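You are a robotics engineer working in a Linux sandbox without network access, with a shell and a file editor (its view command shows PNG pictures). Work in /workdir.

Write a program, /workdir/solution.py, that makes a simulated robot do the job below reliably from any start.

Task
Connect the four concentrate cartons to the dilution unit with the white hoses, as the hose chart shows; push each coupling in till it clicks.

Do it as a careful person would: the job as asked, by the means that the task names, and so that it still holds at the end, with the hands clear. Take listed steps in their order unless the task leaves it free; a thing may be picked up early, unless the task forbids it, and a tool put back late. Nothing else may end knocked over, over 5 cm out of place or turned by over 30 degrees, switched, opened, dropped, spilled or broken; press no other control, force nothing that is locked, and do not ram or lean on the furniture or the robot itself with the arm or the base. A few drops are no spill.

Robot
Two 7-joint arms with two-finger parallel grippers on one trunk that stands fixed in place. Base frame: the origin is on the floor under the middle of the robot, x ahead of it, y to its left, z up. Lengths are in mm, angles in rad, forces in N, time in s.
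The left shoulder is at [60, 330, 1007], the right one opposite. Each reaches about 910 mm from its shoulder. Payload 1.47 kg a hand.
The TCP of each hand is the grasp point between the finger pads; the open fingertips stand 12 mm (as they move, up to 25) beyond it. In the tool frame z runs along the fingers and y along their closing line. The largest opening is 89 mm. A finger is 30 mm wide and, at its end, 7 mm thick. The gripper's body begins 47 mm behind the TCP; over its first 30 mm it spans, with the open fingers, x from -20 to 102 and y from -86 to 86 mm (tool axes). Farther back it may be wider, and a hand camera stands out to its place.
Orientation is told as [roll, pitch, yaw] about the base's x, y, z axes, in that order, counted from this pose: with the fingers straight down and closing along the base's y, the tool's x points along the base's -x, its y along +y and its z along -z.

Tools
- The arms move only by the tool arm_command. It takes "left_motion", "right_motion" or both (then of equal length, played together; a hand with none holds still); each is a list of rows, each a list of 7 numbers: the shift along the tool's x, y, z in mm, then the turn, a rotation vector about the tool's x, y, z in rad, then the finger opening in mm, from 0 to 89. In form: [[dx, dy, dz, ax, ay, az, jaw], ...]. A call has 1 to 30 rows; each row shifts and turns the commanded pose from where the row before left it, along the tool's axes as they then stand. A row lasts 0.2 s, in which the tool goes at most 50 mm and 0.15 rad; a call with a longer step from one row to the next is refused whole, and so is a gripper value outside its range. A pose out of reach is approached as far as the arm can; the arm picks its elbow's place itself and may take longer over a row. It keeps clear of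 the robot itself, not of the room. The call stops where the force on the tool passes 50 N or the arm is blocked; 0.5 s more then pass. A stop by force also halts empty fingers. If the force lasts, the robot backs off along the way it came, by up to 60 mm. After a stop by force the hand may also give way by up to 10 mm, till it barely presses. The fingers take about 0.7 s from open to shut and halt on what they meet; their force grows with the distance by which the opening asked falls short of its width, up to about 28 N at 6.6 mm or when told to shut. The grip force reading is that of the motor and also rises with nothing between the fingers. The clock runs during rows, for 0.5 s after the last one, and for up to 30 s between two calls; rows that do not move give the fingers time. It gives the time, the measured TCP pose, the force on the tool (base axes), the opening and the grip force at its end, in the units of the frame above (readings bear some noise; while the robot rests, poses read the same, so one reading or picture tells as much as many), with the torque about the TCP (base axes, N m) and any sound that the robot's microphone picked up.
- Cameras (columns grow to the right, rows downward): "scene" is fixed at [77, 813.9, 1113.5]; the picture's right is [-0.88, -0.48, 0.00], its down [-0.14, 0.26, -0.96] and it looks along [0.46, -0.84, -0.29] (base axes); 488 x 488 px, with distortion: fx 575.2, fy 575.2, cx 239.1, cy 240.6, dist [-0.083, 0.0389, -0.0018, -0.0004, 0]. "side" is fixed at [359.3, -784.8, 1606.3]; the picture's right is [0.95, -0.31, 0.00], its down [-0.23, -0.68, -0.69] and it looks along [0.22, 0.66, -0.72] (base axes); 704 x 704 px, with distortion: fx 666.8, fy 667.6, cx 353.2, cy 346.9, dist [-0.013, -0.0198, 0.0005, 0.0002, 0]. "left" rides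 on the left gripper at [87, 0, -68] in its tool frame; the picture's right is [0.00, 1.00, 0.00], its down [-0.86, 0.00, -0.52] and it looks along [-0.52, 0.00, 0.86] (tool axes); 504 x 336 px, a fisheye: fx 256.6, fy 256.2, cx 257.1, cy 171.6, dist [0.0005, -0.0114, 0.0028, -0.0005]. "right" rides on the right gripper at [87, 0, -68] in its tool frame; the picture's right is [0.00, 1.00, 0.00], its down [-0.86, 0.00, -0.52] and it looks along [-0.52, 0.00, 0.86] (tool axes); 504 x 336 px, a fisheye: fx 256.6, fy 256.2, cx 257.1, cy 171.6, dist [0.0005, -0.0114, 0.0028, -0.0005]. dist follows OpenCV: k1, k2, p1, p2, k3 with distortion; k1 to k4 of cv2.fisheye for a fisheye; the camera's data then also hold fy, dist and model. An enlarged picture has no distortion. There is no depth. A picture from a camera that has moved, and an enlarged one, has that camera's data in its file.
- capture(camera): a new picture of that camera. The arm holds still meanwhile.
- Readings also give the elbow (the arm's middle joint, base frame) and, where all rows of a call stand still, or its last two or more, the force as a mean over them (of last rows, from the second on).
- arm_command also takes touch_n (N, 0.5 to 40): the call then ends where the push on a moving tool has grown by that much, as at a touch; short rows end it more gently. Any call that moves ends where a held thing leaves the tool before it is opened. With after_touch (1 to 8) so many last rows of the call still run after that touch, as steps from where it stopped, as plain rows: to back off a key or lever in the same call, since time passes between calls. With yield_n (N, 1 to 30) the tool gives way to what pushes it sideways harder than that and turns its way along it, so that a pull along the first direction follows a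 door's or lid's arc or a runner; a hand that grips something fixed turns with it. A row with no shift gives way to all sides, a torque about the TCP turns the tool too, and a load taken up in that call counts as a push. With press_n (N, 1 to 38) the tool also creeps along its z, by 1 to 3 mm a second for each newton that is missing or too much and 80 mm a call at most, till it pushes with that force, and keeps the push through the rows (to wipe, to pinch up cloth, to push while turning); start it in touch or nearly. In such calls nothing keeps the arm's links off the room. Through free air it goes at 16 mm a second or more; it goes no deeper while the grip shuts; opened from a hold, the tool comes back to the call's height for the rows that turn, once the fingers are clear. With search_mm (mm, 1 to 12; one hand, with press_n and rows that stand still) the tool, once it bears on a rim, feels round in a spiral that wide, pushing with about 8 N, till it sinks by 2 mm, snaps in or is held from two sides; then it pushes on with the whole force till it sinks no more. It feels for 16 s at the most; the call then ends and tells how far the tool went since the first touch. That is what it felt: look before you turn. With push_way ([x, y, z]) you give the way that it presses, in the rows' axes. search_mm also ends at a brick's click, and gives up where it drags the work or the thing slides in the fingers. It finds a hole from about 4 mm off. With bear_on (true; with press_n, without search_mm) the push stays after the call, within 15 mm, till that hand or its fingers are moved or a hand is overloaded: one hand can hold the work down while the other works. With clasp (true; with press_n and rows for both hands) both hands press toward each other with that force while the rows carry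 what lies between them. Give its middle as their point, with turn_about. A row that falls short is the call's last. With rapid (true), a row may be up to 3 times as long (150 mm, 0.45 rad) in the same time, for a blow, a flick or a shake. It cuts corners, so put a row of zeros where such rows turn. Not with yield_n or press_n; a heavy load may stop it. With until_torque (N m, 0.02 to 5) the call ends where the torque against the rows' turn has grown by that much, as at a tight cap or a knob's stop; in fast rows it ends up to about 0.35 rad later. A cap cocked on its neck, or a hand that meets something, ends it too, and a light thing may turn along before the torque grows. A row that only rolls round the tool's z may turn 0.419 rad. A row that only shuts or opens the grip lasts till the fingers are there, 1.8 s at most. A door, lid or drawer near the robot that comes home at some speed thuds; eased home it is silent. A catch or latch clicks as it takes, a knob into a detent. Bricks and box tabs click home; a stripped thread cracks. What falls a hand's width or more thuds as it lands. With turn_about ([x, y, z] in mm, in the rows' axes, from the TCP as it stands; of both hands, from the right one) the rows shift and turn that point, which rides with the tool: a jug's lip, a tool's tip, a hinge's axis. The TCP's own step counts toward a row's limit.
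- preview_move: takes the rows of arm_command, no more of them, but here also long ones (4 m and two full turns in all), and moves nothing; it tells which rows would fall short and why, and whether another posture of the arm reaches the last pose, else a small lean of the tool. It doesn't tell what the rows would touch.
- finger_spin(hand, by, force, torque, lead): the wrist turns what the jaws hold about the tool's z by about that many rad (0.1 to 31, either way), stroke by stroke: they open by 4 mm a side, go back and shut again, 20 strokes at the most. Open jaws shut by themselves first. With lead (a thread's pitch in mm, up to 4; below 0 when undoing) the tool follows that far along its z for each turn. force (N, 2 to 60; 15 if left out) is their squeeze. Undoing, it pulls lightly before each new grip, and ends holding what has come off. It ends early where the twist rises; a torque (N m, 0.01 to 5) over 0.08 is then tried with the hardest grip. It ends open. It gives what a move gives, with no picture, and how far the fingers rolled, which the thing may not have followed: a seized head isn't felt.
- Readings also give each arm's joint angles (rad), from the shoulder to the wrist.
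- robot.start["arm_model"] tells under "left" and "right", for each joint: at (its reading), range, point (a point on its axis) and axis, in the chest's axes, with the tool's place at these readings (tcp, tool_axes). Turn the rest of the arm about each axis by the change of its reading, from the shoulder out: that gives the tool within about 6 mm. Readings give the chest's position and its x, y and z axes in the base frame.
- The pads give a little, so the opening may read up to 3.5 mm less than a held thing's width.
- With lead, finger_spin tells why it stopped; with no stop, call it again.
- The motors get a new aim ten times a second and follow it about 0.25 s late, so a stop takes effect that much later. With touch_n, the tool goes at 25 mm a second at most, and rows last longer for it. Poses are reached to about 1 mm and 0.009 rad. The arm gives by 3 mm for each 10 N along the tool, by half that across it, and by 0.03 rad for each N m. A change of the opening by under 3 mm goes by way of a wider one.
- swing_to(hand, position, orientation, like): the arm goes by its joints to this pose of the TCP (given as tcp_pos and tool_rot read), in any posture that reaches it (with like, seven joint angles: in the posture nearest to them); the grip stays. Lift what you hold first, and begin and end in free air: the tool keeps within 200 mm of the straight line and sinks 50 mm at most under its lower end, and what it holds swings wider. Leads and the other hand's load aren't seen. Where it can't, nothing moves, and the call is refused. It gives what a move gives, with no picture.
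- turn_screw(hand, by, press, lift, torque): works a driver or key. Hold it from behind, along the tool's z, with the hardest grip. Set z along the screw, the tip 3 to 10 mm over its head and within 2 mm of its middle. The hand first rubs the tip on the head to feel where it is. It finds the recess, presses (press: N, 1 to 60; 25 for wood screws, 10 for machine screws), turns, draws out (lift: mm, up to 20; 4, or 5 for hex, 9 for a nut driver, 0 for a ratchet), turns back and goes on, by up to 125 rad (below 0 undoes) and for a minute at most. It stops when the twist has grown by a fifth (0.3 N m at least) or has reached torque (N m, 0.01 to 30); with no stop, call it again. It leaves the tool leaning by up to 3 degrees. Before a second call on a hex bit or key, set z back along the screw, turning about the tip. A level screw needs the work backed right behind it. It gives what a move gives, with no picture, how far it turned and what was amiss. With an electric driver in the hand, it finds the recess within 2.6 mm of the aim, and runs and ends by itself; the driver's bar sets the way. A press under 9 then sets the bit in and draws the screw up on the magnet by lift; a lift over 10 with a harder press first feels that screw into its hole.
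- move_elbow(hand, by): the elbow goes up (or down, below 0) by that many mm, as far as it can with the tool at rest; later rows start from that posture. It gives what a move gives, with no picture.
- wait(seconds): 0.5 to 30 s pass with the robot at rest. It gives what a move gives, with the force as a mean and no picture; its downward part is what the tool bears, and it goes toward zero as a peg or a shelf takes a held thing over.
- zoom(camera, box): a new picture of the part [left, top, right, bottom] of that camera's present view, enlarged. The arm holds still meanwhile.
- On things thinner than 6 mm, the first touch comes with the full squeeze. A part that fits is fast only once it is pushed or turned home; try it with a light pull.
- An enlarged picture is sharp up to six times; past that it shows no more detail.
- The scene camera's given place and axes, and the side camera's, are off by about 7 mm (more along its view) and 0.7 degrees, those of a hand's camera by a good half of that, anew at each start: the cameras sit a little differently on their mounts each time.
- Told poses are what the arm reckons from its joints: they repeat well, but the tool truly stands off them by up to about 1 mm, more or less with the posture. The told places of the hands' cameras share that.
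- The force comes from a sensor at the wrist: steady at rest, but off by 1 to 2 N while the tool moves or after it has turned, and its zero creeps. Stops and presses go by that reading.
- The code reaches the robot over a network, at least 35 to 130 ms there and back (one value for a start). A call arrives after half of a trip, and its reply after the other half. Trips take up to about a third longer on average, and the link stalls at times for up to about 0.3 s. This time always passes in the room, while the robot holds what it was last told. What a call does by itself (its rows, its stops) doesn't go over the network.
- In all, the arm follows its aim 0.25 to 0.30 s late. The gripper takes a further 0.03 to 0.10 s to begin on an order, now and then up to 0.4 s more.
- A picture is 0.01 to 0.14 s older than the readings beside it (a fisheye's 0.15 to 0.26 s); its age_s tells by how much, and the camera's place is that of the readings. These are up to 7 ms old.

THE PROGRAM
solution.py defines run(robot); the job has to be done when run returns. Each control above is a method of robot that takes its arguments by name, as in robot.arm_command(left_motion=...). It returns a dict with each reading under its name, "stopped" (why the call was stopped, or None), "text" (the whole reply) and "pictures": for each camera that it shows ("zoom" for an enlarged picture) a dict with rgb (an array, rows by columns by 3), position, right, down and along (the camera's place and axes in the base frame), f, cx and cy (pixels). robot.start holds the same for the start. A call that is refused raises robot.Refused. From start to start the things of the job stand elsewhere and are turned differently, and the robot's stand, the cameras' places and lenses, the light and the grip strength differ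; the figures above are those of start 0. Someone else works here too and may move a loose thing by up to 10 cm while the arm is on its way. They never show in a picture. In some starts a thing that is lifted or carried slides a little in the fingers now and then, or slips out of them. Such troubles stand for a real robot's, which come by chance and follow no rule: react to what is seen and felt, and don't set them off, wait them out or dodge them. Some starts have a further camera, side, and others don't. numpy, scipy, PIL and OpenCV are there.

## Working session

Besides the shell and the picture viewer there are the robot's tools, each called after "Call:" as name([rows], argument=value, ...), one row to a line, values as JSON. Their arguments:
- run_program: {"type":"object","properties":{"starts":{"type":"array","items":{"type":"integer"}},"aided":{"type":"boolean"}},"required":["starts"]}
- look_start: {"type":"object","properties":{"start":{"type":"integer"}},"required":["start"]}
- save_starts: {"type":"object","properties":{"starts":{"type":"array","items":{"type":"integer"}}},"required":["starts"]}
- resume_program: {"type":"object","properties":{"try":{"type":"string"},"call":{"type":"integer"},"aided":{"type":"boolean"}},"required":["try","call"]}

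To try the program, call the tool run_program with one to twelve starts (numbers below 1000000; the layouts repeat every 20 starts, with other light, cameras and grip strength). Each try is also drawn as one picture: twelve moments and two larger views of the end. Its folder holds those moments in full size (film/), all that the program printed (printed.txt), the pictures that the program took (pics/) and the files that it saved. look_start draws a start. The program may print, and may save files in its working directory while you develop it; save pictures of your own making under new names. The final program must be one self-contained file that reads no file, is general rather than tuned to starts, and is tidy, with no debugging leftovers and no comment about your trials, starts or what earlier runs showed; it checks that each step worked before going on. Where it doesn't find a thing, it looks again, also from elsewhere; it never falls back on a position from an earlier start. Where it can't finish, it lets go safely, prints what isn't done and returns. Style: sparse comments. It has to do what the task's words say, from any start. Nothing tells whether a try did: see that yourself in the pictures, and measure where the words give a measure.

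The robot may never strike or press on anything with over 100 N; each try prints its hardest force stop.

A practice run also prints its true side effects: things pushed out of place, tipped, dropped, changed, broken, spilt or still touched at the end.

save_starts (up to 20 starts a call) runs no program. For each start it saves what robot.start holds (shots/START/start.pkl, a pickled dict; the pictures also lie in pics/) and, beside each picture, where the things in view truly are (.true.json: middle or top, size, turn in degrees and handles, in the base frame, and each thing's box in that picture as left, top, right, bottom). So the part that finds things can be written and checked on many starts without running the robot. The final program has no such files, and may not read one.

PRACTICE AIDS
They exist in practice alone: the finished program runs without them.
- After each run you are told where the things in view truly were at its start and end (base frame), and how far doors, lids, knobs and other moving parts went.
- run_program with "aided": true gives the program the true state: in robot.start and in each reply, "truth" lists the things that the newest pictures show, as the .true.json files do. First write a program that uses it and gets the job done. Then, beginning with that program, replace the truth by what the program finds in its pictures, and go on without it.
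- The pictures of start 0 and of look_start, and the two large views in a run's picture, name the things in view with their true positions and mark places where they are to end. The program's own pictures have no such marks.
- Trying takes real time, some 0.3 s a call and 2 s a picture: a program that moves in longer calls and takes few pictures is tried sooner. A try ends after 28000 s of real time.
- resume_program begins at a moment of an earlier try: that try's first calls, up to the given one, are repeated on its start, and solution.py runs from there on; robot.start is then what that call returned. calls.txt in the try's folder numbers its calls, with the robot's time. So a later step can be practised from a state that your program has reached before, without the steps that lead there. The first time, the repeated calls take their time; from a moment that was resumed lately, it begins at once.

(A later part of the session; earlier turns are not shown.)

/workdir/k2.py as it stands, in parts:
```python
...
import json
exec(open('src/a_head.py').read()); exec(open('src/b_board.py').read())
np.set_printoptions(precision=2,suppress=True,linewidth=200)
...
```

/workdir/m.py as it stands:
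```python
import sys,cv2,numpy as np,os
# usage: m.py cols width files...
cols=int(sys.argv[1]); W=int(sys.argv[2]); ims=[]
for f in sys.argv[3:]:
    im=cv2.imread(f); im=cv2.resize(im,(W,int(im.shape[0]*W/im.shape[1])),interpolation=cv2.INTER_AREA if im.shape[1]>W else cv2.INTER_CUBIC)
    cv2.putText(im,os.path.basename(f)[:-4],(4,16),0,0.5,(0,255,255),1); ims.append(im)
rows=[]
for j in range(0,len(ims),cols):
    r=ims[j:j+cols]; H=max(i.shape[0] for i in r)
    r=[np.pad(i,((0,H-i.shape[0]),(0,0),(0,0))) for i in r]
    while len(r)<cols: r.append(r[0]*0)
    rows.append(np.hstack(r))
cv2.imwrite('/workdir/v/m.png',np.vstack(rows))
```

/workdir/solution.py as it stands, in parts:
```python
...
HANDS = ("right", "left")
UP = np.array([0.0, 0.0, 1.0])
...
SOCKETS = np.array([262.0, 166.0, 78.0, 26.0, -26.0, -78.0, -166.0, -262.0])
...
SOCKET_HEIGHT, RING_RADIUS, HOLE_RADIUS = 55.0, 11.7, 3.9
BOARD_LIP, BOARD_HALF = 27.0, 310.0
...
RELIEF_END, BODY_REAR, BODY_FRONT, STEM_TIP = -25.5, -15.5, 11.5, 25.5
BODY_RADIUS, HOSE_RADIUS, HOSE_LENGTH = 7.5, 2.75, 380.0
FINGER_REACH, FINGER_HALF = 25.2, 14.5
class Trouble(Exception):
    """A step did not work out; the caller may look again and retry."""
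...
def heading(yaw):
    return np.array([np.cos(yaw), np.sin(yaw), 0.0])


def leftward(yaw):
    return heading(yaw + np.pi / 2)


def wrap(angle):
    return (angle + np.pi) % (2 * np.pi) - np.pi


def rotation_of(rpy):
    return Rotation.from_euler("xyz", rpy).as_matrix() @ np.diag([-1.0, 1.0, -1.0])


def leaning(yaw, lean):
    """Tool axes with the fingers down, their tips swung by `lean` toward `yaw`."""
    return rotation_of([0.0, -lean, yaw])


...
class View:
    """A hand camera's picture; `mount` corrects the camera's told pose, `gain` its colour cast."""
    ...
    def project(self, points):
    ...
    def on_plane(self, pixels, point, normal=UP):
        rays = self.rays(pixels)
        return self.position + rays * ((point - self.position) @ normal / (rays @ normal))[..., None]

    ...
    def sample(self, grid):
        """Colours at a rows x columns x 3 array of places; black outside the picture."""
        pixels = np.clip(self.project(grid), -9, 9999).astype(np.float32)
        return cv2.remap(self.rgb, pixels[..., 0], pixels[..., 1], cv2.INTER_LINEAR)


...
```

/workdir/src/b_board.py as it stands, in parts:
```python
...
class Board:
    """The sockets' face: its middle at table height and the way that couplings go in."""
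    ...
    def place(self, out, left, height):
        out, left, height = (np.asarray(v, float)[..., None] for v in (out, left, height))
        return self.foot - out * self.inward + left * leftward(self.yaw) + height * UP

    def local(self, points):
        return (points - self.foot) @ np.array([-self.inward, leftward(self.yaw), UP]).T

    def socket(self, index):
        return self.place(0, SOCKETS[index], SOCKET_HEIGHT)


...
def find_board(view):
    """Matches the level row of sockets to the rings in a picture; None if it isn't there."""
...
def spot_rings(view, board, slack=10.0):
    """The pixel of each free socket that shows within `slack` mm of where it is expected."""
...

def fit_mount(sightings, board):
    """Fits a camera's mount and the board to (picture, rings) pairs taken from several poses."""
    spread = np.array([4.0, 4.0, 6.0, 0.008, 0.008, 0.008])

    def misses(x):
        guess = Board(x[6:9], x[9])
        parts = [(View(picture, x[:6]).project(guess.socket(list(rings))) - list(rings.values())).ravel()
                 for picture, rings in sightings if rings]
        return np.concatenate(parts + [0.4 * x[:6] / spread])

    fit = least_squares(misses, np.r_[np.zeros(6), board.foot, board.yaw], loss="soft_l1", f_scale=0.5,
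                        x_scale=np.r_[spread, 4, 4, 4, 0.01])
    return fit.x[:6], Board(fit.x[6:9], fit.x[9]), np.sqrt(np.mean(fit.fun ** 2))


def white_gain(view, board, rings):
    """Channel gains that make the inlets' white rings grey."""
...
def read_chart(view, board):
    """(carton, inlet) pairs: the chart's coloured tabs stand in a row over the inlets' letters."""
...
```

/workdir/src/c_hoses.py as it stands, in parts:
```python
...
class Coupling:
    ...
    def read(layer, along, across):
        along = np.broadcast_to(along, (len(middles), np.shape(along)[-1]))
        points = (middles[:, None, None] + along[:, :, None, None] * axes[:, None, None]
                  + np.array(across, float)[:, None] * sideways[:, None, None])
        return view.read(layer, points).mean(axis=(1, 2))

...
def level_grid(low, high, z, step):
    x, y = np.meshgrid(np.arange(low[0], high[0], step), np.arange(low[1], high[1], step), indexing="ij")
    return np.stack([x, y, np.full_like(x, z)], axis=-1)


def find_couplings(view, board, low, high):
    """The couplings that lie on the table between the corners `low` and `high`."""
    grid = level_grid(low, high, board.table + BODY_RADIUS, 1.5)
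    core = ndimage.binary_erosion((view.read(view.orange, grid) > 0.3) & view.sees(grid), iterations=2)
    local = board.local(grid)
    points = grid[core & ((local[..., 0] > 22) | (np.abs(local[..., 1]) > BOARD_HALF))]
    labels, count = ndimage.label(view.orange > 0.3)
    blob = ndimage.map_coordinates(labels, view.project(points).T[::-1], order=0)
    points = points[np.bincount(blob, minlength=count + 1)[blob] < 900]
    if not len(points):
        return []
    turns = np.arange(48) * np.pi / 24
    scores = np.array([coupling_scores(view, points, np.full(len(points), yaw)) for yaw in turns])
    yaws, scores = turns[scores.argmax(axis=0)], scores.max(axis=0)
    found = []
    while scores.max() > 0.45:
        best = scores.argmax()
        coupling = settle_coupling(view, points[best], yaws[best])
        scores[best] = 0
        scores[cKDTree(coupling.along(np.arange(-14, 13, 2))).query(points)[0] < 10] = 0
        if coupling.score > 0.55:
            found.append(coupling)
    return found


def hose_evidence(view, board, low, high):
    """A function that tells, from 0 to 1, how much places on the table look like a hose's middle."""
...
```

```bash
cd /workdir && python - <<'E'
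import re
s=open('src/b_board.py').read()
s=s.replace('''def fit_mount(sightings, board):
    """Fits a camera's mount and the board to (picture, rings) pairs taken from several poses."""
''','''def fit_mount(sightings, board, trust):
    """Fits a camera's mount to (picture, rings) pairs; `trust` holds the board's x, y, z and yaw."""
''').replace('''        return np.concatenate(parts + [0.4 * x[:6] / spread])

    fit = least_squares(misses, np.r_[np.zeros(6), board.foot, board.yaw], loss="soft_l1", f_scale=0.5,
                        x_scale=np.r_[spread, 4, 4, 4, 0.01])
''','''        return np.concatenate(parts + [np.r_[0.4 / spread, trust] * (x - first)])

    first = np.r_[np.zeros(6), board.foot, board.yaw]
    fit = least_squares(misses, first, loss="soft_l1", f_scale=0.5, x_scale=np.r_[spread, 4, 4, 4, 0.01])
''')
open('src/b_board.py','w').write(s)
s=open('src/c_hoses.py').read()
s=s.replace('''def find_couplings(view, board, low, high):
    """The couplings that lie on the table between the corners `low` and `high`."""
    grid''','''def orange_places(view, board, low, high):
    """Places between the corners `low` and `high` where a small orange thing lies on the table."""
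    grid''').replace('''    points = points[np.bincount(blob, minlength=count + 1)[blob] < 900]
''','''    return points[np.bincount(blob, minlength=count + 1)[blob] < 900]


def find_couplings(view, board, low, high):
    points = orange_places(view, board, low, high)
''').replace('local[..., 0] > 22','local[..., 0] > 16')
open('src/c_hoses.py','w').write(s)
E
cat > src/d_grasp.py <<'E'
# ---------------------------------------------------------------- grasps

LEAN = 0.2
BODY_SETBACK = 8.0
FINGER_THICKNESS = 8.0
# Corners of the nearly shut gripper in the tool frame.
HULL = np.array([[x, side * y, z] for side in (-1, 1) for x, y, z in
                 ((-15, 22, 25), (15, 22, 25), (-20, 62, -47), (102, 62, -47), (-60, 30, -85), (-60, 30, -125))])


@dataclass(eq=False)
class Grasp:
    """A hold `setback` mm behind a coupling's middle, with `gaps` to the right and left pad."""
    coupling: Coupling
    setback: float
    point: np.ndarray
    yaw: float
    gaps: np.ndarray
    backward: bool

    @property
    def on_body(self):
        return self.setback == BODY_SETBACK

    @property
    def width(self):
        return 2 * (BODY_RADIUS if self.on_body else HOSE_RADIUS)

    @property
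    def opening(self):
        return self.width + np.maximum(self.gaps, 0).sum()

    def pose(self, point, yaw, floor):
        """The tool's pose with the pads round `point` and the fingertips at height `floor`."""
        yaw, lean = yaw + np.pi * self.backward, LEAN * self.on_body
        position = point - (FINGER_REACH - 3) * np.sin(lean) * heading(yaw)
        position[2] = floor + fingertip_drop(lean)
        return position, leaning(yaw, lean)

    def approach(self, floor):
        right, left = np.maximum(self.gaps, 0)
        return self.pose(self.point + (left - right) / 2 * leftward(self.yaw), self.yaw, floor)


def fingertip_drop(lean):
    return FINGER_REACH * np.cos(lean) + FINGER_HALF * np.sin(lean)


def clears_board(board, pose):
    """Whether the gripper stays in front of the board and of what stands in line with it."""
    out, left, height = board.local(pose[0] + HULL @ pose[1].T).T
    limit = np.where(np.abs(left) > BOARD_HALF, 20, np.where(height < 15, BOARD_LIP + 1, 8))
    return bool(np.all(out > limit))


def outline(coupling, with_leg=True):
    """Rows of x, y and radius of discs that cover a coupling and its leg."""
    along = np.arange(-24.0, 25, 3)
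    radii = np.where(along < BODY_REAR, 4.0, np.where(along < BODY_FRONT + 1, BODY_RADIUS, 2.5))
    discs = np.c_[coupling.along(along)[:, :2], radii]
    if not with_leg:
        return discs
    return np.r_[discs, np.c_[coupling.leg[:, :2], np.full(len(coupling.leg), HOSE_RADIUS)]]


def finger_gaps(point, yaw, radius, discs):
    """Gaps that put each finger midway between the part and whatever lies beside it."""
    along, across = ((discs[:, :2] - point[:2]) @ np.array([heading(yaw), leftward(yaw)])[:, :2].T).T
    room = np.abs(across) - discs[:, 2] - radius - FINGER_THICKNESS
    beside = np.abs(along) < FINGER_HALF + 4
    return np.array([room[beside & (side * across >= 0)].min(initial=13.0) / 2 for side in (-1, 1)])


def grasps_of(coupling, couplings, board):
    """The ways to hold a coupling or the hose behind it."""
    discs = np.concatenate([np.zeros((0, 3))] + [outline(other) for other in couplings if other is not coupling])
    holds = [(BODY_SETBACK, coupling.along(-BODY_SETBACK), coupling.yaw, BODY_RADIUS)]
    for i in range(4, 22, 2):
        chord = coupling.leg[i - 3] - coupling.leg[i + 3]
        holds.append((5 * i - RELIEF_END, coupling.leg[i - 3:i + 4].mean(axis=0),
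                      np.arctan2(chord[1], chord[0]), HOSE_RADIUS))
    grasps = [Grasp(coupling, setback, point, yaw, finger_gaps(point, yaw, radius, discs),
                    abs(wrap(yaw - board.yaw)) > np.pi / 2 if forward is None else not forward)
              for setback, point, yaw, radius in holds for forward in (True, False)]
    return [grasp for grasp in grasps if abs(wrap(grasp.yaw + np.pi * grasp.backward - board.yaw)) < 2.2
            and clears_board(board, grasp.approach(board.table))]


E
sed -i 's/abs(wrap(yaw - board.yaw)) > np.pi \/ 2 if forward is None else not forward)/backward)/; s/for forward in (True, False)\]/for backward in (False, True)]/' src/d_grasp.py
cat > src/e_arms.py <<'E'
# ---------------------------------------------------------------- moving and looking

OPEN = 89.0
PARKING = {"right": np.array([330.0, -480.0, 1100.0]), "left": np.array([330.0, 480.0, 1100.0])}


class Arms:
    """Moves one hand at a time through (position, axes) poses, while the other one is parked."""

    def __init__(self, robot):
        self.robot = robot
        self.state = robot.wait(seconds=0.5)
        self.hand = "left"
        self.jaw = OPEN
        self.mount = {hand: np.zeros(6) for hand in HANDS}
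        self.gain = {hand: np.ones(3) for hand in HANDS}
        self.clicks = 0

    def pose_of(self, hand):
        return np.array(self.state[hand + "_tcp_pos"], float), rotation_of(self.state[hand + "_tool_rot"])

    @property
    def position(self):
        return self.pose_of(self.hand)[0]

    @property
    def axes(self):
        return self.pose_of(self.hand)[1]

    @property
    def width(self):
        return float(self.state[self.hand + "_width"])

    @property
    def holding(self):
        return self.jaw == 0 and self.width > 1.5

    def steps(self, hand, poses, pace, turn_pace=0.14):
        position, axes = self.pose_of(hand)
        steps = []
        for goal, goal_axes in poses:
            turn = Rotation.from_matrix(axes.T @ goal_axes).as_rotvec()
            count = int(max(np.linalg.norm(goal - position) / pace, np.linalg.norm(turn) / turn_pace)) + 1
            for _ in range(count):
                steps.append(np.r_[axes.T @ (goal - position), turn] / count)
                axes = axes @ Rotation.from_rotvec(turn / count).as_matrix()
            position = goal
        return steps

    def motion(self, hand, steps):
        return {hand + "_motion": [[*map(float, step), float(self.jaw)] for step in steps]}

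    def reaches(self, hand, poses):
        try:
            reply = self.robot.preview_move(**self.motion(hand, self.steps(hand, poses, 400.0, 1.0)))
        except self.robot.Refused:
            return False
        return "fall short" not in reply["text"]

    def command(self, steps, **options):
        for first in range(0, len(steps), 30):
            self.state = self.robot.arm_command(**self.motion(self.hand, steps[first:first + 30]), **options)
            self.clicks += any(word in str(self.state.get("heard", "")) for word in ("snap", "click"))
            if self.state["stopped"]:
                return self.state["stopped"]
        return None

    def move(self, *poses, pace=45.0, jaw=None, within=12.0):
        """Goes through the poses at `pace` mm a row and comes to rest at the last."""
        self.jaw = self.jaw if jaw is None else jaw
        for way in (poses, poses[-1:]):
            stopped = self.command(self.steps(self.hand, way, pace) + [np.zeros(6)])
            miss = np.linalg.norm(self.position - poses[-1][0])
            if stopped or miss > 15:
                raise Trouble(stopped or f"the {self.hand} hand fell short of its goal")
            if miss < within:
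                return

    def feel(self, shift, force, pace=4.0):
        """Goes straight by `shift`; True if the hand met something on the way."""
        steps = self.steps(self.hand, [(self.position + shift, self.axes)], pace)
        return bool(self.command(steps, touch_n=force))

    def grip(self, jaw):
        self.jaw = jaw
        self.command([np.zeros(6)])

    def park(self):
        self.move((PARKING[self.hand], leaning(0, 0)))

    def use(self, hand):
        if hand != self.hand:
            self.park()
            self.hand = hand

    def view(self, picture):
        return View(picture, self.mount[self.hand], self.gain[self.hand])

    def look(self):
        return self.view(self.robot.capture(camera=self.hand)["pictures"][self.hand])

    def zoom(self, whole, points):
        """An enlarged picture of that part of the present view `whole` which holds the points."""
        pixels = np.clip(whole.project(points), 0, whole.size)
        box = [int(v) for v in (*pixels.min(axis=0), *pixels.max(axis=0))]
        return self.view(self.robot.zoom(camera=self.hand, box=box)["pictures"]["zoom"])


E
cat > src/f_job.py <<'E'
# ---------------------------------------------------------------- the job

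WAIT_OUT, WAIT_ASIDE, LANE_OUT = 85.0, 48.0, 125.0
DRAG_LIFT, FREE_LIFT, HOVER = 14.0, 310.0, 75.0


def corners(middle, half):
    return middle + half * np.array([[-1, -1, 0], [-1, 1, 0], [1, -1, 0], [1, 1, 0]])


def hose_discs(coupling):
    return np.concatenate([outline(end) for end in (coupling, coupling.mate) if end])


class Job:
    """Lays one hose after the other before its left socket, then plugs in its two ends."""

    def __init__(self, robot):
        self.arms = Arms(robot)
        self.setbacks = (Trouble, robot.Refused)
        self.board = None
        self.pairs = []
        self.plugged = set()
        self.focus = None
        self.others = []
        self.waiting = None
        self.missed = []

    # Getting the bearings

    def search_board(self):
        self.arms.use("right")
        for y, yaw, lean in ((-230, 0, 0.5), (-230, 0, 0.2), (0, 0.3, 0.5), (-400, -0.4, 0.5), (50, 0.8, 0.4)):
            self.arms.move((np.array([360.0, y, 1080.0]), leaning(yaw, lean)), jaw=OPEN)
            self.board = find_board(self.arms.look())
            if self.board:
                return
        raise Trouble("the sockets are nowhere to be seen")

    def look_from(self, out, left, height, yaw, lean):
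        self.arms.move((self.board.place(out, left, height), leaning(self.board.yaw + yaw, lean)), jaw=OPEN)
        return self.arms.look()

    def calibrate(self, left, yaw, trust):
        """Finds the working hand's camera mount and colour cast from views of the sockets."""
        arms, sightings = self.arms, []
        for out, aside, height, turn, lean in ((130, 70, 140, -0.5, 0.4), (85, 0, 130, 0, 0.2),
                                               (130, -70, 140, 0.5, 0.4), (210, 0, 320, 0, 0.65)):
            view = self.look_from(out, left + aside, height, yaw + turn, lean)
            sightings.append((view.picture, spot_rings(view, self.board, 22)))
        if sum(len(rings) >= 3 for _, rings in sightings) < 3:
            raise Trouble("too few sockets show to measure the board")
        arms.mount[arms.hand], board, error = fit_mount(sightings, self.board, trust)
        if error > 1.5:
            raise Trouble("the views of the board disagree")
        picture, rings = max(sightings[:3], key=lambda sighting: len(sighting[1]))
        arms.gain[arms.hand] = white_gain(View(picture, arms.mount[arms.hand]), board, rings)
        return board

    def touch_table(self):
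        arms, board = self.arms, self.board
        arms.move((board.place(110, 0, FINGER_REACH + 25), leaning(board.yaw, 0)), jaw=20)
        if not arms.feel(-50 * UP, 3, pace=3):
            raise Trouble("the table is not where it seems")
        board.foot[2] = arms.position[2] - FINGER_REACH
        self.rise()

    def get_bearings(self):
        self.search_board()
        self.touch_table()
        self.board = self.calibrate(30, -0.1, [0, 0, 3, 0])
        for stand in ((210, 0, 320, 0, 0.7), (160, 60, 290, -0.1, 0.8), (200, -60, 380, 0, 0.6)):
            chart = read_chart(self.look_from(*stand), self.board)
            if chart:
                break
        else:
            raise Trouble("the hose chart cannot be read")
        self.pairs = sorted((tuple(sorted(pair)) for pair in chart), reverse=True)
        self.arms.use("left")
        self.calibrate(230, -0.3, [0.5, 0.5, 0.5, 200])

    # Finding hoses

    def survey(self, left):
        """The loose couplings, with their legs, on the stretch of table round `left`."""
        arms, board = self.arms, self.board
        side = board.place(210, left, 0)[1] + (90 if arms.hand == "left" else -90)
        arms.use("left" if side > 0 else "right")
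        whole = self.look_from(205, left, 420, 0, -0.1)
        region = corners(board.place(155, left, 0), np.array([245, 270, 0]))
        wide = arms.zoom(whole, region)
        places = orange_places(wide, board, region[0], region[-1])
        if not len(places):
            return []
        low, high = places.min(axis=0) - 45, places.max(axis=0) + 45
        near = arms.zoom(whole, corners((low + high) / 2, np.maximum((high - low) / 2, 150)))
        couplings = find_couplings(near, board, low, high)
        trace_hoses(wide, board, couplings, region[0], region[-1])
        return couplings

    def find_loose(self):
        for left in [self.focus] * (self.focus is not None) + [440, 120, -200, -440, 560, 300]:
            couplings = self.survey(left)
            if couplings:
                return couplings
        raise Trouble("no loose hose is in sight")

    def drawback(self, grasp):
        """How much worse than a free hold on the coupling's body a grasp is."""
        misses = sum(np.linalg.norm(grasp.point[:2] - point[:2]) < 15 for point in self.missed)
        return (25 * max(3 - grasp.gaps.min(), 0) + (not grasp.on_body) * (25 + 0.2 * grasp.setback)
                + 60 * grasp.backward + 45 * misses)

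    def plugging_grasp(self, coupling, couplings):
        """The hold with which the right hand can plug a coupling in as it lies, or None."""
        for grasp in grasps_of(coupling, couplings, self.board):
            if grasp.on_body and not grasp.backward and self.drawback(grasp) < 70:
                self.arms.use("right")
                if self.arms.reaches("right", [grasp.approach(self.board.table + z) for z in (HOVER, 0)]):
                    return grasp
        return None

    # Handling

    def rise(self):
        arms = self.arms
        lift = self.board.table + FINGER_REACH + HOVER + 15 - arms.position[2]
        if lift > 0:
            arms.move((arms.position + lift * UP, arms.axes), pace=30)

    def aim(self, grasp):
        """Corrects a grasp by a picture from just above it."""
        view = self.arms.look()
        low, high = grasp.point - 45, grasp.point + 45
        if grasp.on_body:
            for seen in find_couplings(view, self.board, low, high):
                if np.linalg.norm(seen.middle - grasp.coupling.middle) < 10 and abs(wrap(seen.yaw - grasp.yaw)) < 0.3:
                    grasp.point, grasp.yaw = seen.along(-grasp.setback), seen.yaw
                    return
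        else:
            shifts = np.arange(-6, 6.1, 0.5)[:, None] * leftward(grasp.yaw)
            lines = grasp.point + shifts[:, None] + np.arange(-14, 15, 2)[:, None] * heading(grasp.yaw)
            fits = hose_evidence(view, self.board, low, high)(lines[..., :2].reshape(-1, 2), grasp.yaw)
            fits = ndimage.gaussian_filter1d(fits.reshape(len(shifts), -1).mean(axis=1), 2)
            if fits.max() > 0.5:
                grasp.point = grasp.point + shifts[fits.argmax()]
                return
        raise Trouble("the hose is not where it was")

    def pick(self, grasp):
        arms, table = self.arms, self.board.table
        self.missed.append(grasp.point)
        arms.move(grasp.approach(table + HOVER), jaw=grasp.opening)
        self.aim(grasp)
        arms.move(grasp.approach(table + 26), pace=25, within=1.0)
        arms.feel(-32 * UP, 3)
        if abs(arms.position[2] - grasp.approach(table)[0][2]) > 3.5:
            raise Trouble("the fingers did not get down to the table")
        arms.move((arms.position + (1.2 if grasp.on_body else 0.6) * UP, arms.axes))
        arms.grip(0)
        if not -3.5 < arms.width - grasp.width < 1.5:
            arms.grip(grasp.opening)
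            raise Trouble("the fingers did not close on the part alone")
        self.missed.pop()

    def let_go(self):
        """Lays down whatever is held, in front of the board, and lifts the hand."""
        arms, board = self.arms, self.board
        if arms.holding:
            out, left, height = board.local(arms.position)
            arms.move(*[(board.place(max(out, WAIT_OUT), left, z), arms.axes)
                        for z in (height, min(height, FINGER_REACH + 20))], pace=20)
            arms.feel((FINGER_REACH + 5 - board.local(arms.position)[2]) * UP, 3)
        if arms.jaw == 0:
            arms.grip(max(arms.width + 10, 20))
        self.rise()

    def carry_path(self, grasp, left, lift):
        """Poses that lay a held hose down at `left` with its coupling facing the board."""
        board = self.board
        yaw = board.yaw + grasp.backward * np.sign(wrap(grasp.yaw - board.yaw)) * 1.2
        now = board.local(grasp.point)[1]
        lane, end = LANE_OUT + grasp.setback, WAIT_OUT + grasp.setback + 60 * grasp.backward
        stops = ((lane, now, lift), (lane, left, lift), (lane, left, DRAG_LIFT), (end, left, DRAG_LIFT))
        return ([grasp.approach(board.table + min(lift, 40))]
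                + [grasp.pose(board.place(out, side, 0), yaw, board.table + z) for out, side, z in stops])

    def must_hang(self, coupling, couplings, left):
        """Whether a hose has to be lifted clear, as dragging would tangle it or take others along."""
        now = self.board.local(coupling.middle)[1]
        if not coupling.is_right or now < left + 40 or self.board.local(coupling.mate.middle)[1] < now:
            return True
        own = cKDTree(hose_discs(coupling)[:, :2])
        return any(own.query(outline(other)[:, :2])[0].min() < 5 or self.board.local(other.middle)[1] < now
                   for other in couplings if other not in (coupling, coupling.mate))

    def shift(self, options):
        """Carries out the first (grasp, left, lift) that a hand reaches, or a part of its way."""
        arms, board = self.arms, self.board
        for grasp, goal, lift in options[:10]:
            now = board.local(grasp.point)[1]
            for hand in HANDS if grasp.point[1] < 220 else HANDS[::-1]:
                arms.use(hand)
                down = [grasp.approach(board.table + z) for z in (HOVER, 0)]
                if not arms.reaches(hand, down):
                    continue
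                for left in np.linspace(goal, now, int(abs(goal - now) / 60) + 1, endpoint=False):
                    if arms.reaches(hand, down + self.carry_path(grasp, left, lift)):
                        self.pick(grasp)
                        try:
                            arms.move(*self.carry_path(grasp, left, lift), pace=28)
                        finally:
                            self.focus = board.local(arms.position)[1] + 90
                        self.let_go()
                        return
        raise Trouble("no hand can take hold of the hose")

    def sight_socket(self, index):
        """Where along the board a socket shows from close by."""
        view = self.arms.look()
        rings = spot_rings(view, self.board, 12)
        if index not in rings:
            raise Trouble("the socket does not show")
        return self.board.local(view.on_plane(rings[index], self.board.foot, self.board.inward))[1]

    def plug(self, index):
        """Carries the coupling just picked up to a socket and pushes it in till it clicks."""
        arms, board = self.arms, self.board
        axes = leaning(board.yaw, LEAN)
        out, left, height = board.local(arms.position)
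        level = height - BODY_RADIUS + SOCKET_HEIGHT
        aside = SOCKETS[index] + np.copysign(45, left - SOCKETS[index])
        over = level + (30 if abs(left - SOCKETS[index]) > 60 and left < SOCKETS[min(self.plugged, default=7)] else 0)
        arms.move((board.place(max(out, 75), left, over), arms.axes), (board.place(75, aside, over), axes), pace=22)
        left = self.sight_socket(index)
        arms.move((board.place(70, left, over), axes), (board.place(60, left, level), axes),
                  (board.place(46, left, level), axes), pace=20, within=0.7)
        clicks = arms.clicks
        arms.feel(38 * board.inward, 17)
        if arms.clicks == clicks and arms.holding:
            arms.command([np.zeros(6)] * 3, press_n=18, search_mm=7, push_way=(arms.axes.T @ board.inward).tolist())
        if arms.clicks == clicks:
            raise Trouble("the coupling did not click")
        self.plugged.add(index)
        arms.grip(28)
        arms.move((arms.position - 8 * board.inward, axes), (board.place(50, left, level + 45), axes), pace=20)

    # Steps of the job

    def start_hose(self, index):
        """Plugs in a hose's left end if the hose lies ready, else brings a hose nearer."""
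        board, couplings = self.board, self.find_loose()
        spot = SOCKETS[index] - WAIT_ASIDE
        for right in couplings:
            out, left, _ = board.local(right.middle)
            if right.is_right and 45 < out < 150 and -25 < left - spot < 20:
                grasp = self.plugging_grasp(right.mate, couplings)
                if grasp and board.local(right.mate.middle)[1] > left:
                    self.waiting = right.middle
                    self.others = [other.middle for other in couplings if other not in (right, right.mate)]
                    self.pick(grasp)
                    return self.plug(index)

        def cost(grasp):
            ends = [end.middle for end in (grasp.coupling, grasp.coupling.mate) if end]
            return (self.drawback(grasp) + board.local(np.mean(ends, axis=0))[1]
                    + 45 * (not grasp.coupling.is_right) + 40 * (not grasp.coupling.mate))

        grasps = sorted((grasp for coupling in couplings for grasp in grasps_of(coupling, couplings, board)), key=cost)
        return self.shift([(grasp, spot if grasp.coupling.is_right else spot + 75,
                            FREE_LIFT if self.must_hang(grasp.coupling, couplings, spot) else DRAG_LIFT)
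                           for grasp in grasps])

    def finish_hose(self, first, index):
        """Plugs in the free end of the hose that hangs from socket `first`."""
        couplings = self.survey(self.board.local(self.waiting)[1] + 40)
        ends = [end for end in couplings if not end.mate
                and np.linalg.norm(end.middle - self.board.socket(first)) < HOSE_LENGTH
                and all(np.linalg.norm(end.middle - other) > 15 for other in self.others)]
        if not ends:
            raise Trouble("the hose's free end does not show")
        end = min(ends, key=lambda end: np.linalg.norm(end.middle - self.waiting))
        self.waiting = end.middle
        grasp = self.plugging_grasp(end, couplings)
        if not grasp:
            return self.shift([(grasp, SOCKETS[first] - WAIT_ASIDE, DRAG_LIFT)
                               for grasp in sorted(grasps_of(end, couplings, self.board), key=self.drawback)])
        self.pick(grasp)
        try:
            return self.plug(index)
        finally:
            self.waiting = self.arms.position

    def connect(self, first, second):
        for _ in range(14):
            try:
                if first in self.plugged:
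                    self.finish_hose(first, second)
                else:
                    self.start_hose(first)
            except self.setbacks as trouble:
                print("Trying again:", trouble)
                self.let_go()
            if second in self.plugged:
                strays = [self.board.local(other)[1] for other in self.others]
                self.focus = min(strays) + 170 if strays else None
                return
        raise Trouble("a hose could not be connected")


def run(robot):
    job = Job(robot)
    try:
        job.get_bearings()
        for first, second in job.pairs:
            job.connect(first, second)
    except job.setbacks as trouble:
        print("Giving up:", trouble)
    job.let_go()
    job.arms.park()
E
cat > dbg.py <<'E'


# ---- development harness
import pickle, base64, time, traceback
RESUME = None
np.set_printoptions(precision=1, suppress=True, linewidth=200)
_LOG = open('log.txt', 'w', buffering=1)
_J = [None]
class _Count:
    def __init__(s, r): s.r = r; s.n = 0
    def __getattr__(s, k):
        v = getattr(s.r, k)
        if k in ('Refused', 'start'): return v
        def f(**a):
            s.n += 1
            r = v(**a)
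            if k == 'arm_command':
                h = 'left' if 'left_motion' in a else 'right'
                o = {x: y for x, y in a.items() if 'motion' not in x and x != 'push_way'}
                if o or r['stopped'] or r.get('heard'):
                    b = _J[0].board
                    log('    cmd', h[0], o, b.local(np.array(r[h + '_tcp_pos'])) if b else '', 'F', r[h + '_wrist_force'], 'w', r[h + '_width'], r.get('heard', ''), str(r['stopped'])[:70])
            return r
        return f
def log(*a):
    j = _J[0]
    print(f"[{j.arms.robot.n} {j.arms.state['time_s']:.0f}s]", *a, file=_LOG)
def _wrap(name, before=None, after=None):
    f = getattr(Job, name)
    def g(s, *a, **k):
        if before: before(s, *a)
        try: r = f(s, *a, **k)
        except Exception as e:
            if not getattr(e, 'seen', 0): log('  !!', name, repr(e)[:200]); e.seen = 1
            raise
        if after: after(s, r, *a)
        return r
    setattr(Job, name, g)
def _state(s, *a):
    d = {k: v for k, v in s.__dict__.items() if k not in ('arms', 'setbacks', 'board')}
    pickle.dump((d, (s.board.foot, s.board.yaw), {k: getattr(s.arms, k) for k in ('hand', 'jaw', 'mount', 'gain')}), open(f'state_{s.arms.robot.n}.pkl', 'wb'))
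    log('STEP', a, sorted(s.plugged))
_th = trace_hoses
def trace_hoses(view, board, C, low, high):
    _th(view, board, C, low, high)
    im = view.sample(level_grid(low, high, board.table + 4, 1.)[:490, :540]).clip(0, 255).astype(np.uint8)
    for k, c in enumerate(C):
        col = [(255,0,0),(0,255,0),(0,128,255),(255,0,255),(0,255,255),(255,255,0),(0,0,255),(128,0,255)][min(k, C.index(c.mate)) % 8] if c.mate in C else (0, 0, 0)
        for p in c.leg: cv2.circle(im, tuple(int(round(x)) for x in (p - low)[1::-1]), 1, col, -1)
        cv2.line(im, *[tuple(int(round(x)) for x in (p - low)[1::-1]) for p in c.along([-15, 25])], (0, 0, 255) if c.is_right else (255, 255, 255), 1)
    cv2.imwrite(f'sv_{_J[0].arms.robot.n:03d}.png', im[::-1, ::-1, ::-1])
def _cs(s, c): return '(%.0f,%.0f,%.0f° %.2f %s)' % (*s.board.local(c.middle)[:2], np.degrees(wrap(c.yaw - s.board.yaw)), c.score, {True: 'R', False: 'L', None: '?'}[c.is_right])
_wrap('start_hose', _state); _wrap('finish_hose', _state)
_wrap('survey', None, lambda s, r, left: log('  survey', s.arms.hand[0], round(left), *[_cs(s, c) for c in sorted(r, key=lambda c: c.middle[1])]))
_wrap('pick', lambda s, g: log('  pick', s.arms.hand[0], _cs(s, g.coupling), g.setback, g.gaps, 'back' * g.backward), lambda s, r, g: log('    held', s.arms.width, s.board.local(s.arms.position)))
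_wrap('aim', lambda s, g: setattr(g, 'old', (g.point, g.yaw)), lambda s, r, g: log('    aim', g.point - g.old[0], round(np.degrees(g.yaw - g.old[1]), 1)))
_wrap('plug', lambda s, i: log('  plug', i)); _wrap('let_go', lambda s: log('  let_go', s.board.local(s.arms.position), s.arms.width))
_wrap('shift', lambda s, o: log('  shift', [(round(a[1]), a[2]) for a in o[:1]]))
_wrap('sight_socket', None, lambda s, r, i: log('    ring', np.round(r - SOCKETS[i], 1)))
_wrap('calibrate', None, lambda s, r, *a: log('calib', r.foot, round(r.yaw, 3), s.arms.mount[s.arms.hand] * [1, 1, 1, 1e3, 1e3, 1e3]))
_init, _gb, _run = Job.__init__, Job.get_bearings, run
def _i(s, r): _J[0] = s; _init(s, r)
def _g(s):
    if not RESUME: return _gb(s)
    d, b, a = pickle.loads(base64.b64decode(RESUME)); s.__dict__.update(d); s.board = Board(*b); s.arms.__dict__.update(a)
    s.pairs = [p for p in s.pairs if p[1] not in s.plugged]
Job.__init__, Job.get_bearings = _i, _g
def run(robot):
    _run(_Count(robot)); log('END', sorted(_J[0].plugged)); print('plugged', len(_J[0].plugged))
E
cat > mk.sh <<'E'
#!/bin/bash
# mk.sh [final | state.pkl]
cd /workdir
if [ "$1" = final ]; then cat src/*.py > solution.py; else cat src/*.py dbg.py > solution.py; fi
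if [[ "$1" == *.pkl ]]; then echo "RESUME = '$(base64 -w0 $1)'" >> solution.py; fi
python -m py_compile solution.py && wc -l solution.py
E
chmod +x mk.sh; ./mk.sh
```

```text
1038 solution.py
```

Call:
run_program(starts=[0,17,12])

```text
start 0: the program ran to its end; ended at 373 s after 270 calls; force stops 0; side effects: none; picture: runs/008_start0/film.png
truly, at the start (base frame, mm): white suction hose middle [380.0, 335.0, 733.0]; orange hose coupling middle [498.0, 365.0, 737.0], turned -85.0 degrees; orange hose coupling middle [501.0, 326.0, 737.0], turned -85.0 degrees; white suction hose middle [476.0, 239.0, 737.0]; orange hose coupling middle [575.0, 300.0, 739.0], turned 130.0 degrees; orange hose coupling middle [591.0, 272.0, 738.0], turned 102.0 degrees; white suction hose middle [461.0, 202.0, 735.0]; orange hose coupling middle [580.0, 208.0, 738.0], turned -97.0 degrees; orange hose coupling middle [580.0, 174.0, 737.0], turned -93.0 degrees; white suction hose middle [468.0, 73.0, 734.0]; orange hose coupling middle [580.0, 119.0, 737.0], turned -77.0 degrees; orange hose coupling middle [589.0, 81.0, 737.0], turned -77.0 degrees; blue spray button middle [670.0, 150.0, 837.0], slid to -0.0 (shut 0.0, open 5.0); blue spray head middle [670.0, 150.0, 805.0], turned 0.0 degrees
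truly, at the end (base frame, mm): white suction hose middle [380.0, 335.0, 733.0]; orange hose coupling middle [498.0, 365.0, 737.0], turned -85.0 degrees; orange hose coupling middle [501.0, 326.0, 737.0], turned -85.0 degrees; white suction hose middle [476.0, 239.0, 737.0]; orange hose coupling middle [575.0, 300.0, 739.0], turned 130.0 degrees; orange hose coupling middle [591.0, 272.0, 738.0], turned 102.0 degrees; white suction hose middle [461.0, 202.0, 735.0]; orange hose coupling middle [580.0, 208.0, 738.0], turned -97.0 degrees; orange hose coupling middle [580.0, 174.0, 737.0], turned -93.0 degrees; white suction hose middle [461.0, -266.0, 734.0]; orange hose coupling middle [582.0, -244.0, 737.0], turned -90.0 degrees; orange hose coupling middle [579.0, -310.0, 738.0], turned -102.0 degrees
truly, parts that move: blue spray button slides from 0 (shut) to 5 (open) mm: -0 at the start, -0 to -0 on the way, -0 at the end
Trying again: the socket does not show
Trying again: the socket does not show
Trying again: the socket does not show
Trying again: the socket does not show
Trying again: the socket does not show
Trying again: the socket does not show
Trying again: the socket does not show
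Giving up: a hose could not be connected
plugged 0

start 17: the program ran to its end; ended at 33 s after 24 calls; force stops 0; side effects: none; picture: runs/008_start17/film.png
truly, at the start (base frame, mm): white suction hose middle [354.0, 191.0, 734.0]; orange hose coupling middle [473.0, 214.0, 737.0], turned -88.0 degrees; orange hose coupling middle [474.0, 175.0, 737.0], turned -88.0 degrees; white suction hose middle [351.0, 61.0, 734.0]; orange hose coupling middle [470.0, 87.0, 737.0], turned -87.0 degrees; orange hose coupling middle [472.0, 48.0, 737.0], turned -87.0 degrees; white suction hose middle [484.0, 67.0, 736.0]; orange hose coupling middle [600.0, 98.0, 738.0], turned -82.0 degrees; orange hose coupling middle [605.0, 59.0, 738.0], turned -82.0 degrees; white suction hose middle [408.0, -33.0, 734.0]; orange hose coupling middle [528.0, -17.0, 737.0], turned -92.0 degrees; orange hose coupling middle [527.0, -56.0, 737.0], turned -92.0 degrees; blue spray button middle [620.0, 0.0, 837.0], slid to -0.0 (shut 0.0, open 5.0); blue spray head middle [620.0, 0.0, 805.0], turned 0.0 degrees; sponge middle [640.0, 170.0, 746.0]; blue-topped spray bottle middle [620.0, 0.0, 776.0], turned 0.0 degrees
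truly, at the end (base frame, mm): white suction hose middle [354.0, 191.0, 734.0]; orange hose coupling middle [473.0, 214.0, 737.0], turned -88.0 degrees; orange hose coupling middle [474.0, 175.0, 737.0], turned -88.0 degrees; white suction hose middle [351.0, 61.0, 734.0]; orange hose coupling middle [470.0, 87.0, 737.0], turned -87.0 degrees; orange hose coupling middle [472.0, 48.0, 737.0], turned -87.0 degrees; white suction hose middle [484.0, 67.0, 736.0]; orange hose coupling middle [600.0, 98.0, 738.0], turned -82.0 degrees; orange hose coupling middle [605.0, 59.0, 738.0], turned -82.0 degrees; white suction hose middle [408.0, -33.0, 734.0]; orange hose coupling middle [528.0, -17.0, 737.0], turned -92.0 degrees; orange hose coupling middle [527.0, -56.0, 737.0], turned -92.0 degrees; green concentrate carton middle [650.0, -526.0, 813.0], turned -90.0 degrees; dilution unit middle [650.0, -360.0, 834.0], turned -90.0 degrees
truly, parts that move: blue spray button slides from 0 (shut) to 5 (open) mm: -0 at the start, -0 to -0 on the way, -0 at the end
Giving up: the left hand fell short of its goal
plugged 0

start 12: the program ran to its end; ended at 338 s after 263 calls; force stops 0; side effects: none; picture: runs/008_start12/film.png
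truly, at the start (base frame, mm): white suction hose middle [495.0, 388.0, 734.0]; orange hose coupling middle [616.0, 377.0, 737.0], turned -104.0 degrees; orange hose coupling middle [606.0, 339.0, 737.0], turned -104.0 degrees; white suction hose middle [429.0, 229.0, 734.0]; orange hose coupling middle [535.0, 287.0, 737.0], turned -73.0 degrees; orange hose coupling middle [549.0, 248.0, 738.0], turned -71.0 degrees; white suction hose middle [525.0, 217.0, 735.0]; orange hose coupling middle [645.0, 224.0, 737.0], turned -96.0 degrees; orange hose coupling middle [645.0, 201.0, 738.0], turned -90.0 degrees; white suction hose middle [531.0, 32.0, 734.0]; orange hose coupling middle [620.0, 115.0, 737.0], turned -56.0 degrees; orange hose coupling middle [642.0, 83.0, 737.0], turned -56.0 degrees
truly, at the end (base frame, mm): white suction hose middle [495.0, 388.0, 734.0]; orange hose coupling middle [616.0, 377.0, 737.0], turned -104.0 degrees; orange hose coupling middle [606.0, 339.0, 737.0], turned -104.0 degrees; white suction hose middle [429.0, 229.0, 734.0]; orange hose coupling middle [535.0, 287.0, 737.0], turned -73.0 degrees; orange hose coupling middle [549.0, 248.0, 738.0], turned -71.0 degrees; white suction hose middle [525.0, 217.0, 735.0]; orange hose coupling middle [645.0, 224.0, 737.0], turned -96.0 degrees; orange hose coupling middle [645.0, 201.0, 738.0], turned -90.0 degrees; white suction hose middle [485.0, -317.0, 734.0]; orange hose coupling middle [569.0, -217.0, 738.0], turned -54.0 degrees; orange hose coupling middle [618.0, -335.0, 737.0], turned -88.0 degrees
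truly, parts that move: blue spray button slides from 0 (shut) to 5 (open) mm: -0 at the start, -0 to -0 on the way, -0 at the end
Trying again: the socket does not show
Trying again: the socket does not show
Trying again: the socket does not show
Trying again: the socket does not show
Trying again: stopped in row 9 (right hand): the held thing left the tool; the commanded pose is now the measured one
Trying again: the socket does not show
Trying again: stopped in row 10 (right hand): the held thing left the tool; the commanded pose is now the measured one
Giving up: a hose could not be connected
plugged 0
```

```bash
cd /workdir; head -32 runs/008_start0/log.txt | cut -c1-260; echo; cat runs/008_start17/log.txt; grep -B5 -A4 "left the tool" runs/008_start12/log.txt | cut -c1-200| head -30; ls runs/008_start0/pics/*.png | head -24 | xargs -n1 basename | tr '\n' ' '
```

```text
[6 8s]     cmd r {'touch_n': 3} [110.4  -0.4  23.6] F [0.0, -0.3, 0.0] w 19.5  stopped in row 11 (right hand): the force on the tool changed by as mu
[15 22s] calib [ 654.5 -209.3  730.2] 0.004 [-1.6  1.4  5.6 -1.   7.5  0.4]
[26 35s] calib [ 654.9 -209.9  730.3] 0.002 [-1.1  1.  -1.5  2.7  9.2  1.1]
[26 35s] STEP (5,) []
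[30 37s]   survey l 440 (64,292,13° 0.87 R) (73,330,14° 0.87 L) (73,384,-3° 0.83 R) (72,418,-7° 0.87 R) (62,483,12° 0.83 L) (78,509,37° 0.82 L) (151,537,4° 0.88 R) (155,576,4° 0.88 L)
[30 37s]   shift [(-126, 14.0)]
[33 45s]   pick r (64,292,13° 0.87 R) 8.0 [6.5 6.5] 
[35 50s]     aim [-1.  -0.7 -0. ] 1.3
[37 52s]     cmd r {'touch_n': 3} [ 76.7 288.4  27.5] F [-0.1, -0.4, 0.6] w 27.6  stopped in row 9 (right hand): the force on the tool changed by as muc
[39 58s]     held 14.9 [ 77.  289.3  28.6]
[40 63s]   let_go [  97.7 -126.5   42. ] 14.9
[42 64s]     cmd r {'touch_n': 3} [  97.7 -126.7   30.4] F [0.3, 0.4, 0.0] w 14.9  None
[44 68s] STEP (5,) []
[48 70s]   survey r -36 (86,-125,-2° 0.89 R) (193,62,65° 0.75 L)
[49 70s]   pick r (193,62,65° 0.75 L) 8.0 [6.5 6.5] 
[51 75s]     aim [ 1.  -1.6 -0. ] -2.3
[54 78s]     cmd r {'touch_n': 3} [196.8  48.7  27.4] F [-0.5, -0.5, 0.6] w 28.5  stopped in row 9 (right hand): the force on the tool changed by as muc
[56 83s]     held 14.9 [196.9  48.5  28.5]
[56 83s]   plug 5
[58 86s]   !! sight_socket Trouble('the socket does not show')
[58 86s]   let_go [ 76.2 -32.7  77.3] 14.9
[60 87s]     cmd r {'touch_n': 3} [ 84.  -33.1  30.1] F [0.1, 0.1, 0.1] w 14.9  None
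[62 91s] STEP (5,) []
[66 94s]   survey r -36 (73,-89,-8° 0.88 R) (72,-32,-1° 0.87 L)
[66 94s]   shift [(-126, 310.0)]
[68 94s]   pick r (73,-89,-8° 0.88 R) 8.0 [6.5 6.5] 
[70 98s]     aim [ 0.4 -1.5  0. ] 1.4
[72 100s]     cmd r {'touch_n': 3} [ 84.7 -89.   27.5] F [0.1, -0.3, 0.0] w 28.5  stopped in row 9 (right hand): the force on the tool changed by as muc
[74 105s]     held 14.9 [ 84.6 -88.9  28.5]
[75 111s]   let_go [  96.3 -125.9   41.5] 14.9
[77 112s]     cmd r {'touch_n': 3} [  96.7 -126.2   30.3] F [0.2, 0.2, -0.1] w 14.9  None
[79 116s] STEP (5,) []

[6 8s]     cmd r {'touch_n': 3} [110.7  -0.   19.5] F [-0.2, -0.2, 0.2] w 19.5  stopped in row 13 (right hand): the force on the tool changed by as mu
[15 20s] calib [ 605.  -359.8  730.6] -0.011 [ 4.8 -2.9 -3.  12.1 -4.1 10.9]
[23 29s]   !! calibrate Trouble('the left hand fell short of its goal')
[23 29s]   let_go [ 87.5 235.1 131.5] 88.8
[24 33s] END []
[187 238s]   pick r (135,-9,35° 0.88 L) 8.0 [6.5 6.5] 
[189 242s]     aim [ 1.2 -0.2  0. ] -0.4
[191 243s]     cmd r {'touch_n': 3} [143.7 -16.6  27.5] F [-0.1, -0.3, 0.3] w 28.3  stopped in row 9 (right hand): the force on the tool changed by as muc
[193 248s]     held 14.7 [143.7 -16.6  28.5]
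[193 248s]   plug 5
[194 248s]     cmd r {} [ 82.7 -30.6  75.7] F [-0.1, 0.4, -0.2] w 0.0  stopped in row 9 (right hand): the held thing left the tool; the comma
[194 250s]   !! plug Trouble('stopped in row 9 (right hand): the held thing left the tool; the commanded pose is now the measured one')
[194 250s]   let_go [ 82.7 -30.6  75.7] 0.0
[196 252s] STEP (5,) []
[200 255s]   survey r -36 (88,-115,8° 0.90 R) (122,-17,31° 0.89 L)
[201 255s]   pick r (122,-17,31° 0.89 L) 8.0 [6.5 6.5] 
--
[235 297s]   pick r (151,9,43° 0.87 L) 8.0 [6.5 6.5] 
[237 301s]     aim [ 0.8 -0.9  0. ] 0.5
[239 302s]     cmd r {'touch_n': 3} [158.5   0.7  27.4] F [0.1, 0.2, 0.4] w 28.0  stopped in row 9 (right hand): the force on the tool changed by as muc
[241 307s]     held 14.7 [158.   -0.   28.7]
[241 307s]   plug 5
[242 307s]     cmd r {} [ 75.2 -33.4  76.7] F [0.1, 0.0, 0.1] w 0.0  stopped in row 10 (right hand): the held thing left the tool; the comm
[242 310s]   !! plug Trouble('stopped in row 10 (right hand): the held thing left the tool; the commanded pose is now the measured one')
[242 310s]   let_go [ 75.2 -33.4  76.7] 0.0
[244 312s] STEP (5,) []
[248 315s]   survey r -37 (84,-105,2° 0.90 R) (96,-25,17° 0.89 L)
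[248 315s]   shift [(-126, 310.0)]
000_left.png 000_right.png 000_scene.png 000_side.png 005_right.png 011_right.png 014_right.png 016_right.png 019_right.png 021_right.png 025_left.png 027_left.png 029_left.png 032_left.png 034_left.png 035_zoom.png 036_zoom.png 042_right.png 057_right.png 058_zoom.png 059_zoom.png 063_right.png 072_right.png 079_right.png 
```

```bash
cd /workdir && R=runs/008_start0; python m.py 4 480 $R/sv_030.png $R/sv_048.png $R/sv_066.png $R/sv_083.png $R/pics/042_right.png $R/pics/072_right.png $R/pics/035_zoom.png $R/pics/057_right.png; grep survey $R/log.txt | cut -c1-100; grep survey runs/008_start12/log.txt | cut -c1-100; sed -n 35,42p $R/calls.txt
```

```text
[30 37s]   survey l 440 (64,292,13° 0.87 R) (73,330,14° 0.87 L) (73,384,-3° 0.83 R) (72,418,-7° 0.87
[48 70s]   survey r -36 (86,-125,-2° 0.89 R) (193,62,65° 0.75 L)
[66 94s]   survey r -36 (73,-89,-8° 0.88 R) (72,-32,-1° 0.87 L)
[83 119s]   survey r -36 (86,-123,3° 0.89 R) (139,-4,39° 0.87 L)
[100 140s]   survey r -36 (77,-102,-13° 0.89 R) (74,-32,-0° 0.88 L)
[118 165s]   survey r -36 (85,-124,3° 0.88 R) (150,9,44° 0.85 L)
[136 188s]   survey r -36 (73,-86,-5° 0.88 R) (73,-31,0° 0.88 L)
[153 212s]   survey r -36 (86,-123,2° 0.89 R) (141,-0,39° 0.86 L)
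[170 234s]   survey r -36 (76,-100,-11° 0.88 R) (73,-32,1° 0.88 L)
[187 258s]   survey r -36 (85,-122,4° 0.89 R) (150,9,45° 0.85 L)
[204 278s]   survey r -36 (75,-99,-11° 0.89 R) (72,-30,-0° 0.88 L)
[221 303s]   survey r -36 (85,-124,3° 0.88 R) (125,-19,32° 0.88 L)
[239 324s]   survey r -36 (77,-104,-12° 0.89 R) (73,-31,0° 0.87 L)
[256 350s]   survey r -36 (86,-122,3° 0.89 R) (144,3,41° 0.86 L)
[30 34s]   survey l 440 (64,292,34° 0.86 R) (86,325,34° 0.86 L) (61,410,1° 0.84 R) (61,433,-6° 0.84 
[48 66s]   survey r -37 (87,-124,-1° 0.89 R) (172,50,56° 0.77 L)
[66 88s]   survey r -37 (77,-93,-10° 0.89 R) (74,-31,-2° 0.88 L)
[84 112s]   survey r -36 (89,-122,4° 0.89 R) (130,-11,33° 0.88 L)
[101 132s]   survey r -36 (73,-82,-5° 0.90 R) (74,-31,-0° 0.89 L)
[118 152s]   survey r -37 (88,-124,0° 0.89 R) (105,-32,18° 0.89 L)
[135 171s]   survey r -37 (76,-97,-11° 0.89 R) (73,-32,-1° 0.89 L)
[152 195s]   survey r -36 (87,-124,4° 0.89 R) (128,-15,33° 0.88 L)
[169 215s]   survey r -36 (76,-92,-6° 0.89 R) (77,-30,1° 0.88 L)
[186 238s]   survey r -36 (88,-122,4° 0.89 R) (135,-9,35° 0.88 L)
[200 255s]   survey r -36 (88,-115,8° 0.90 R) (122,-17,31° 0.89 L)
[217 274s]   survey r -36 (77,-100,-12° 0.89 R) (75,-30,0° 0.88 L)
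[234 297s]   survey r -37 (88,-119,4° 0.89 R) (151,9,43° 0.87 L)
[248 315s]   survey r -37 (84,-105,2° 0.90 R) (96,-25,17° 0.89 L)
35 50.5 s capture
36 52.0 s arm_command
37 54.4 s arm_command
38 56.3 s arm_command
39 57.6 s arm_command
40 62.8 s arm_command
41 64.1 s arm_command
42 65.4 s arm_command
```

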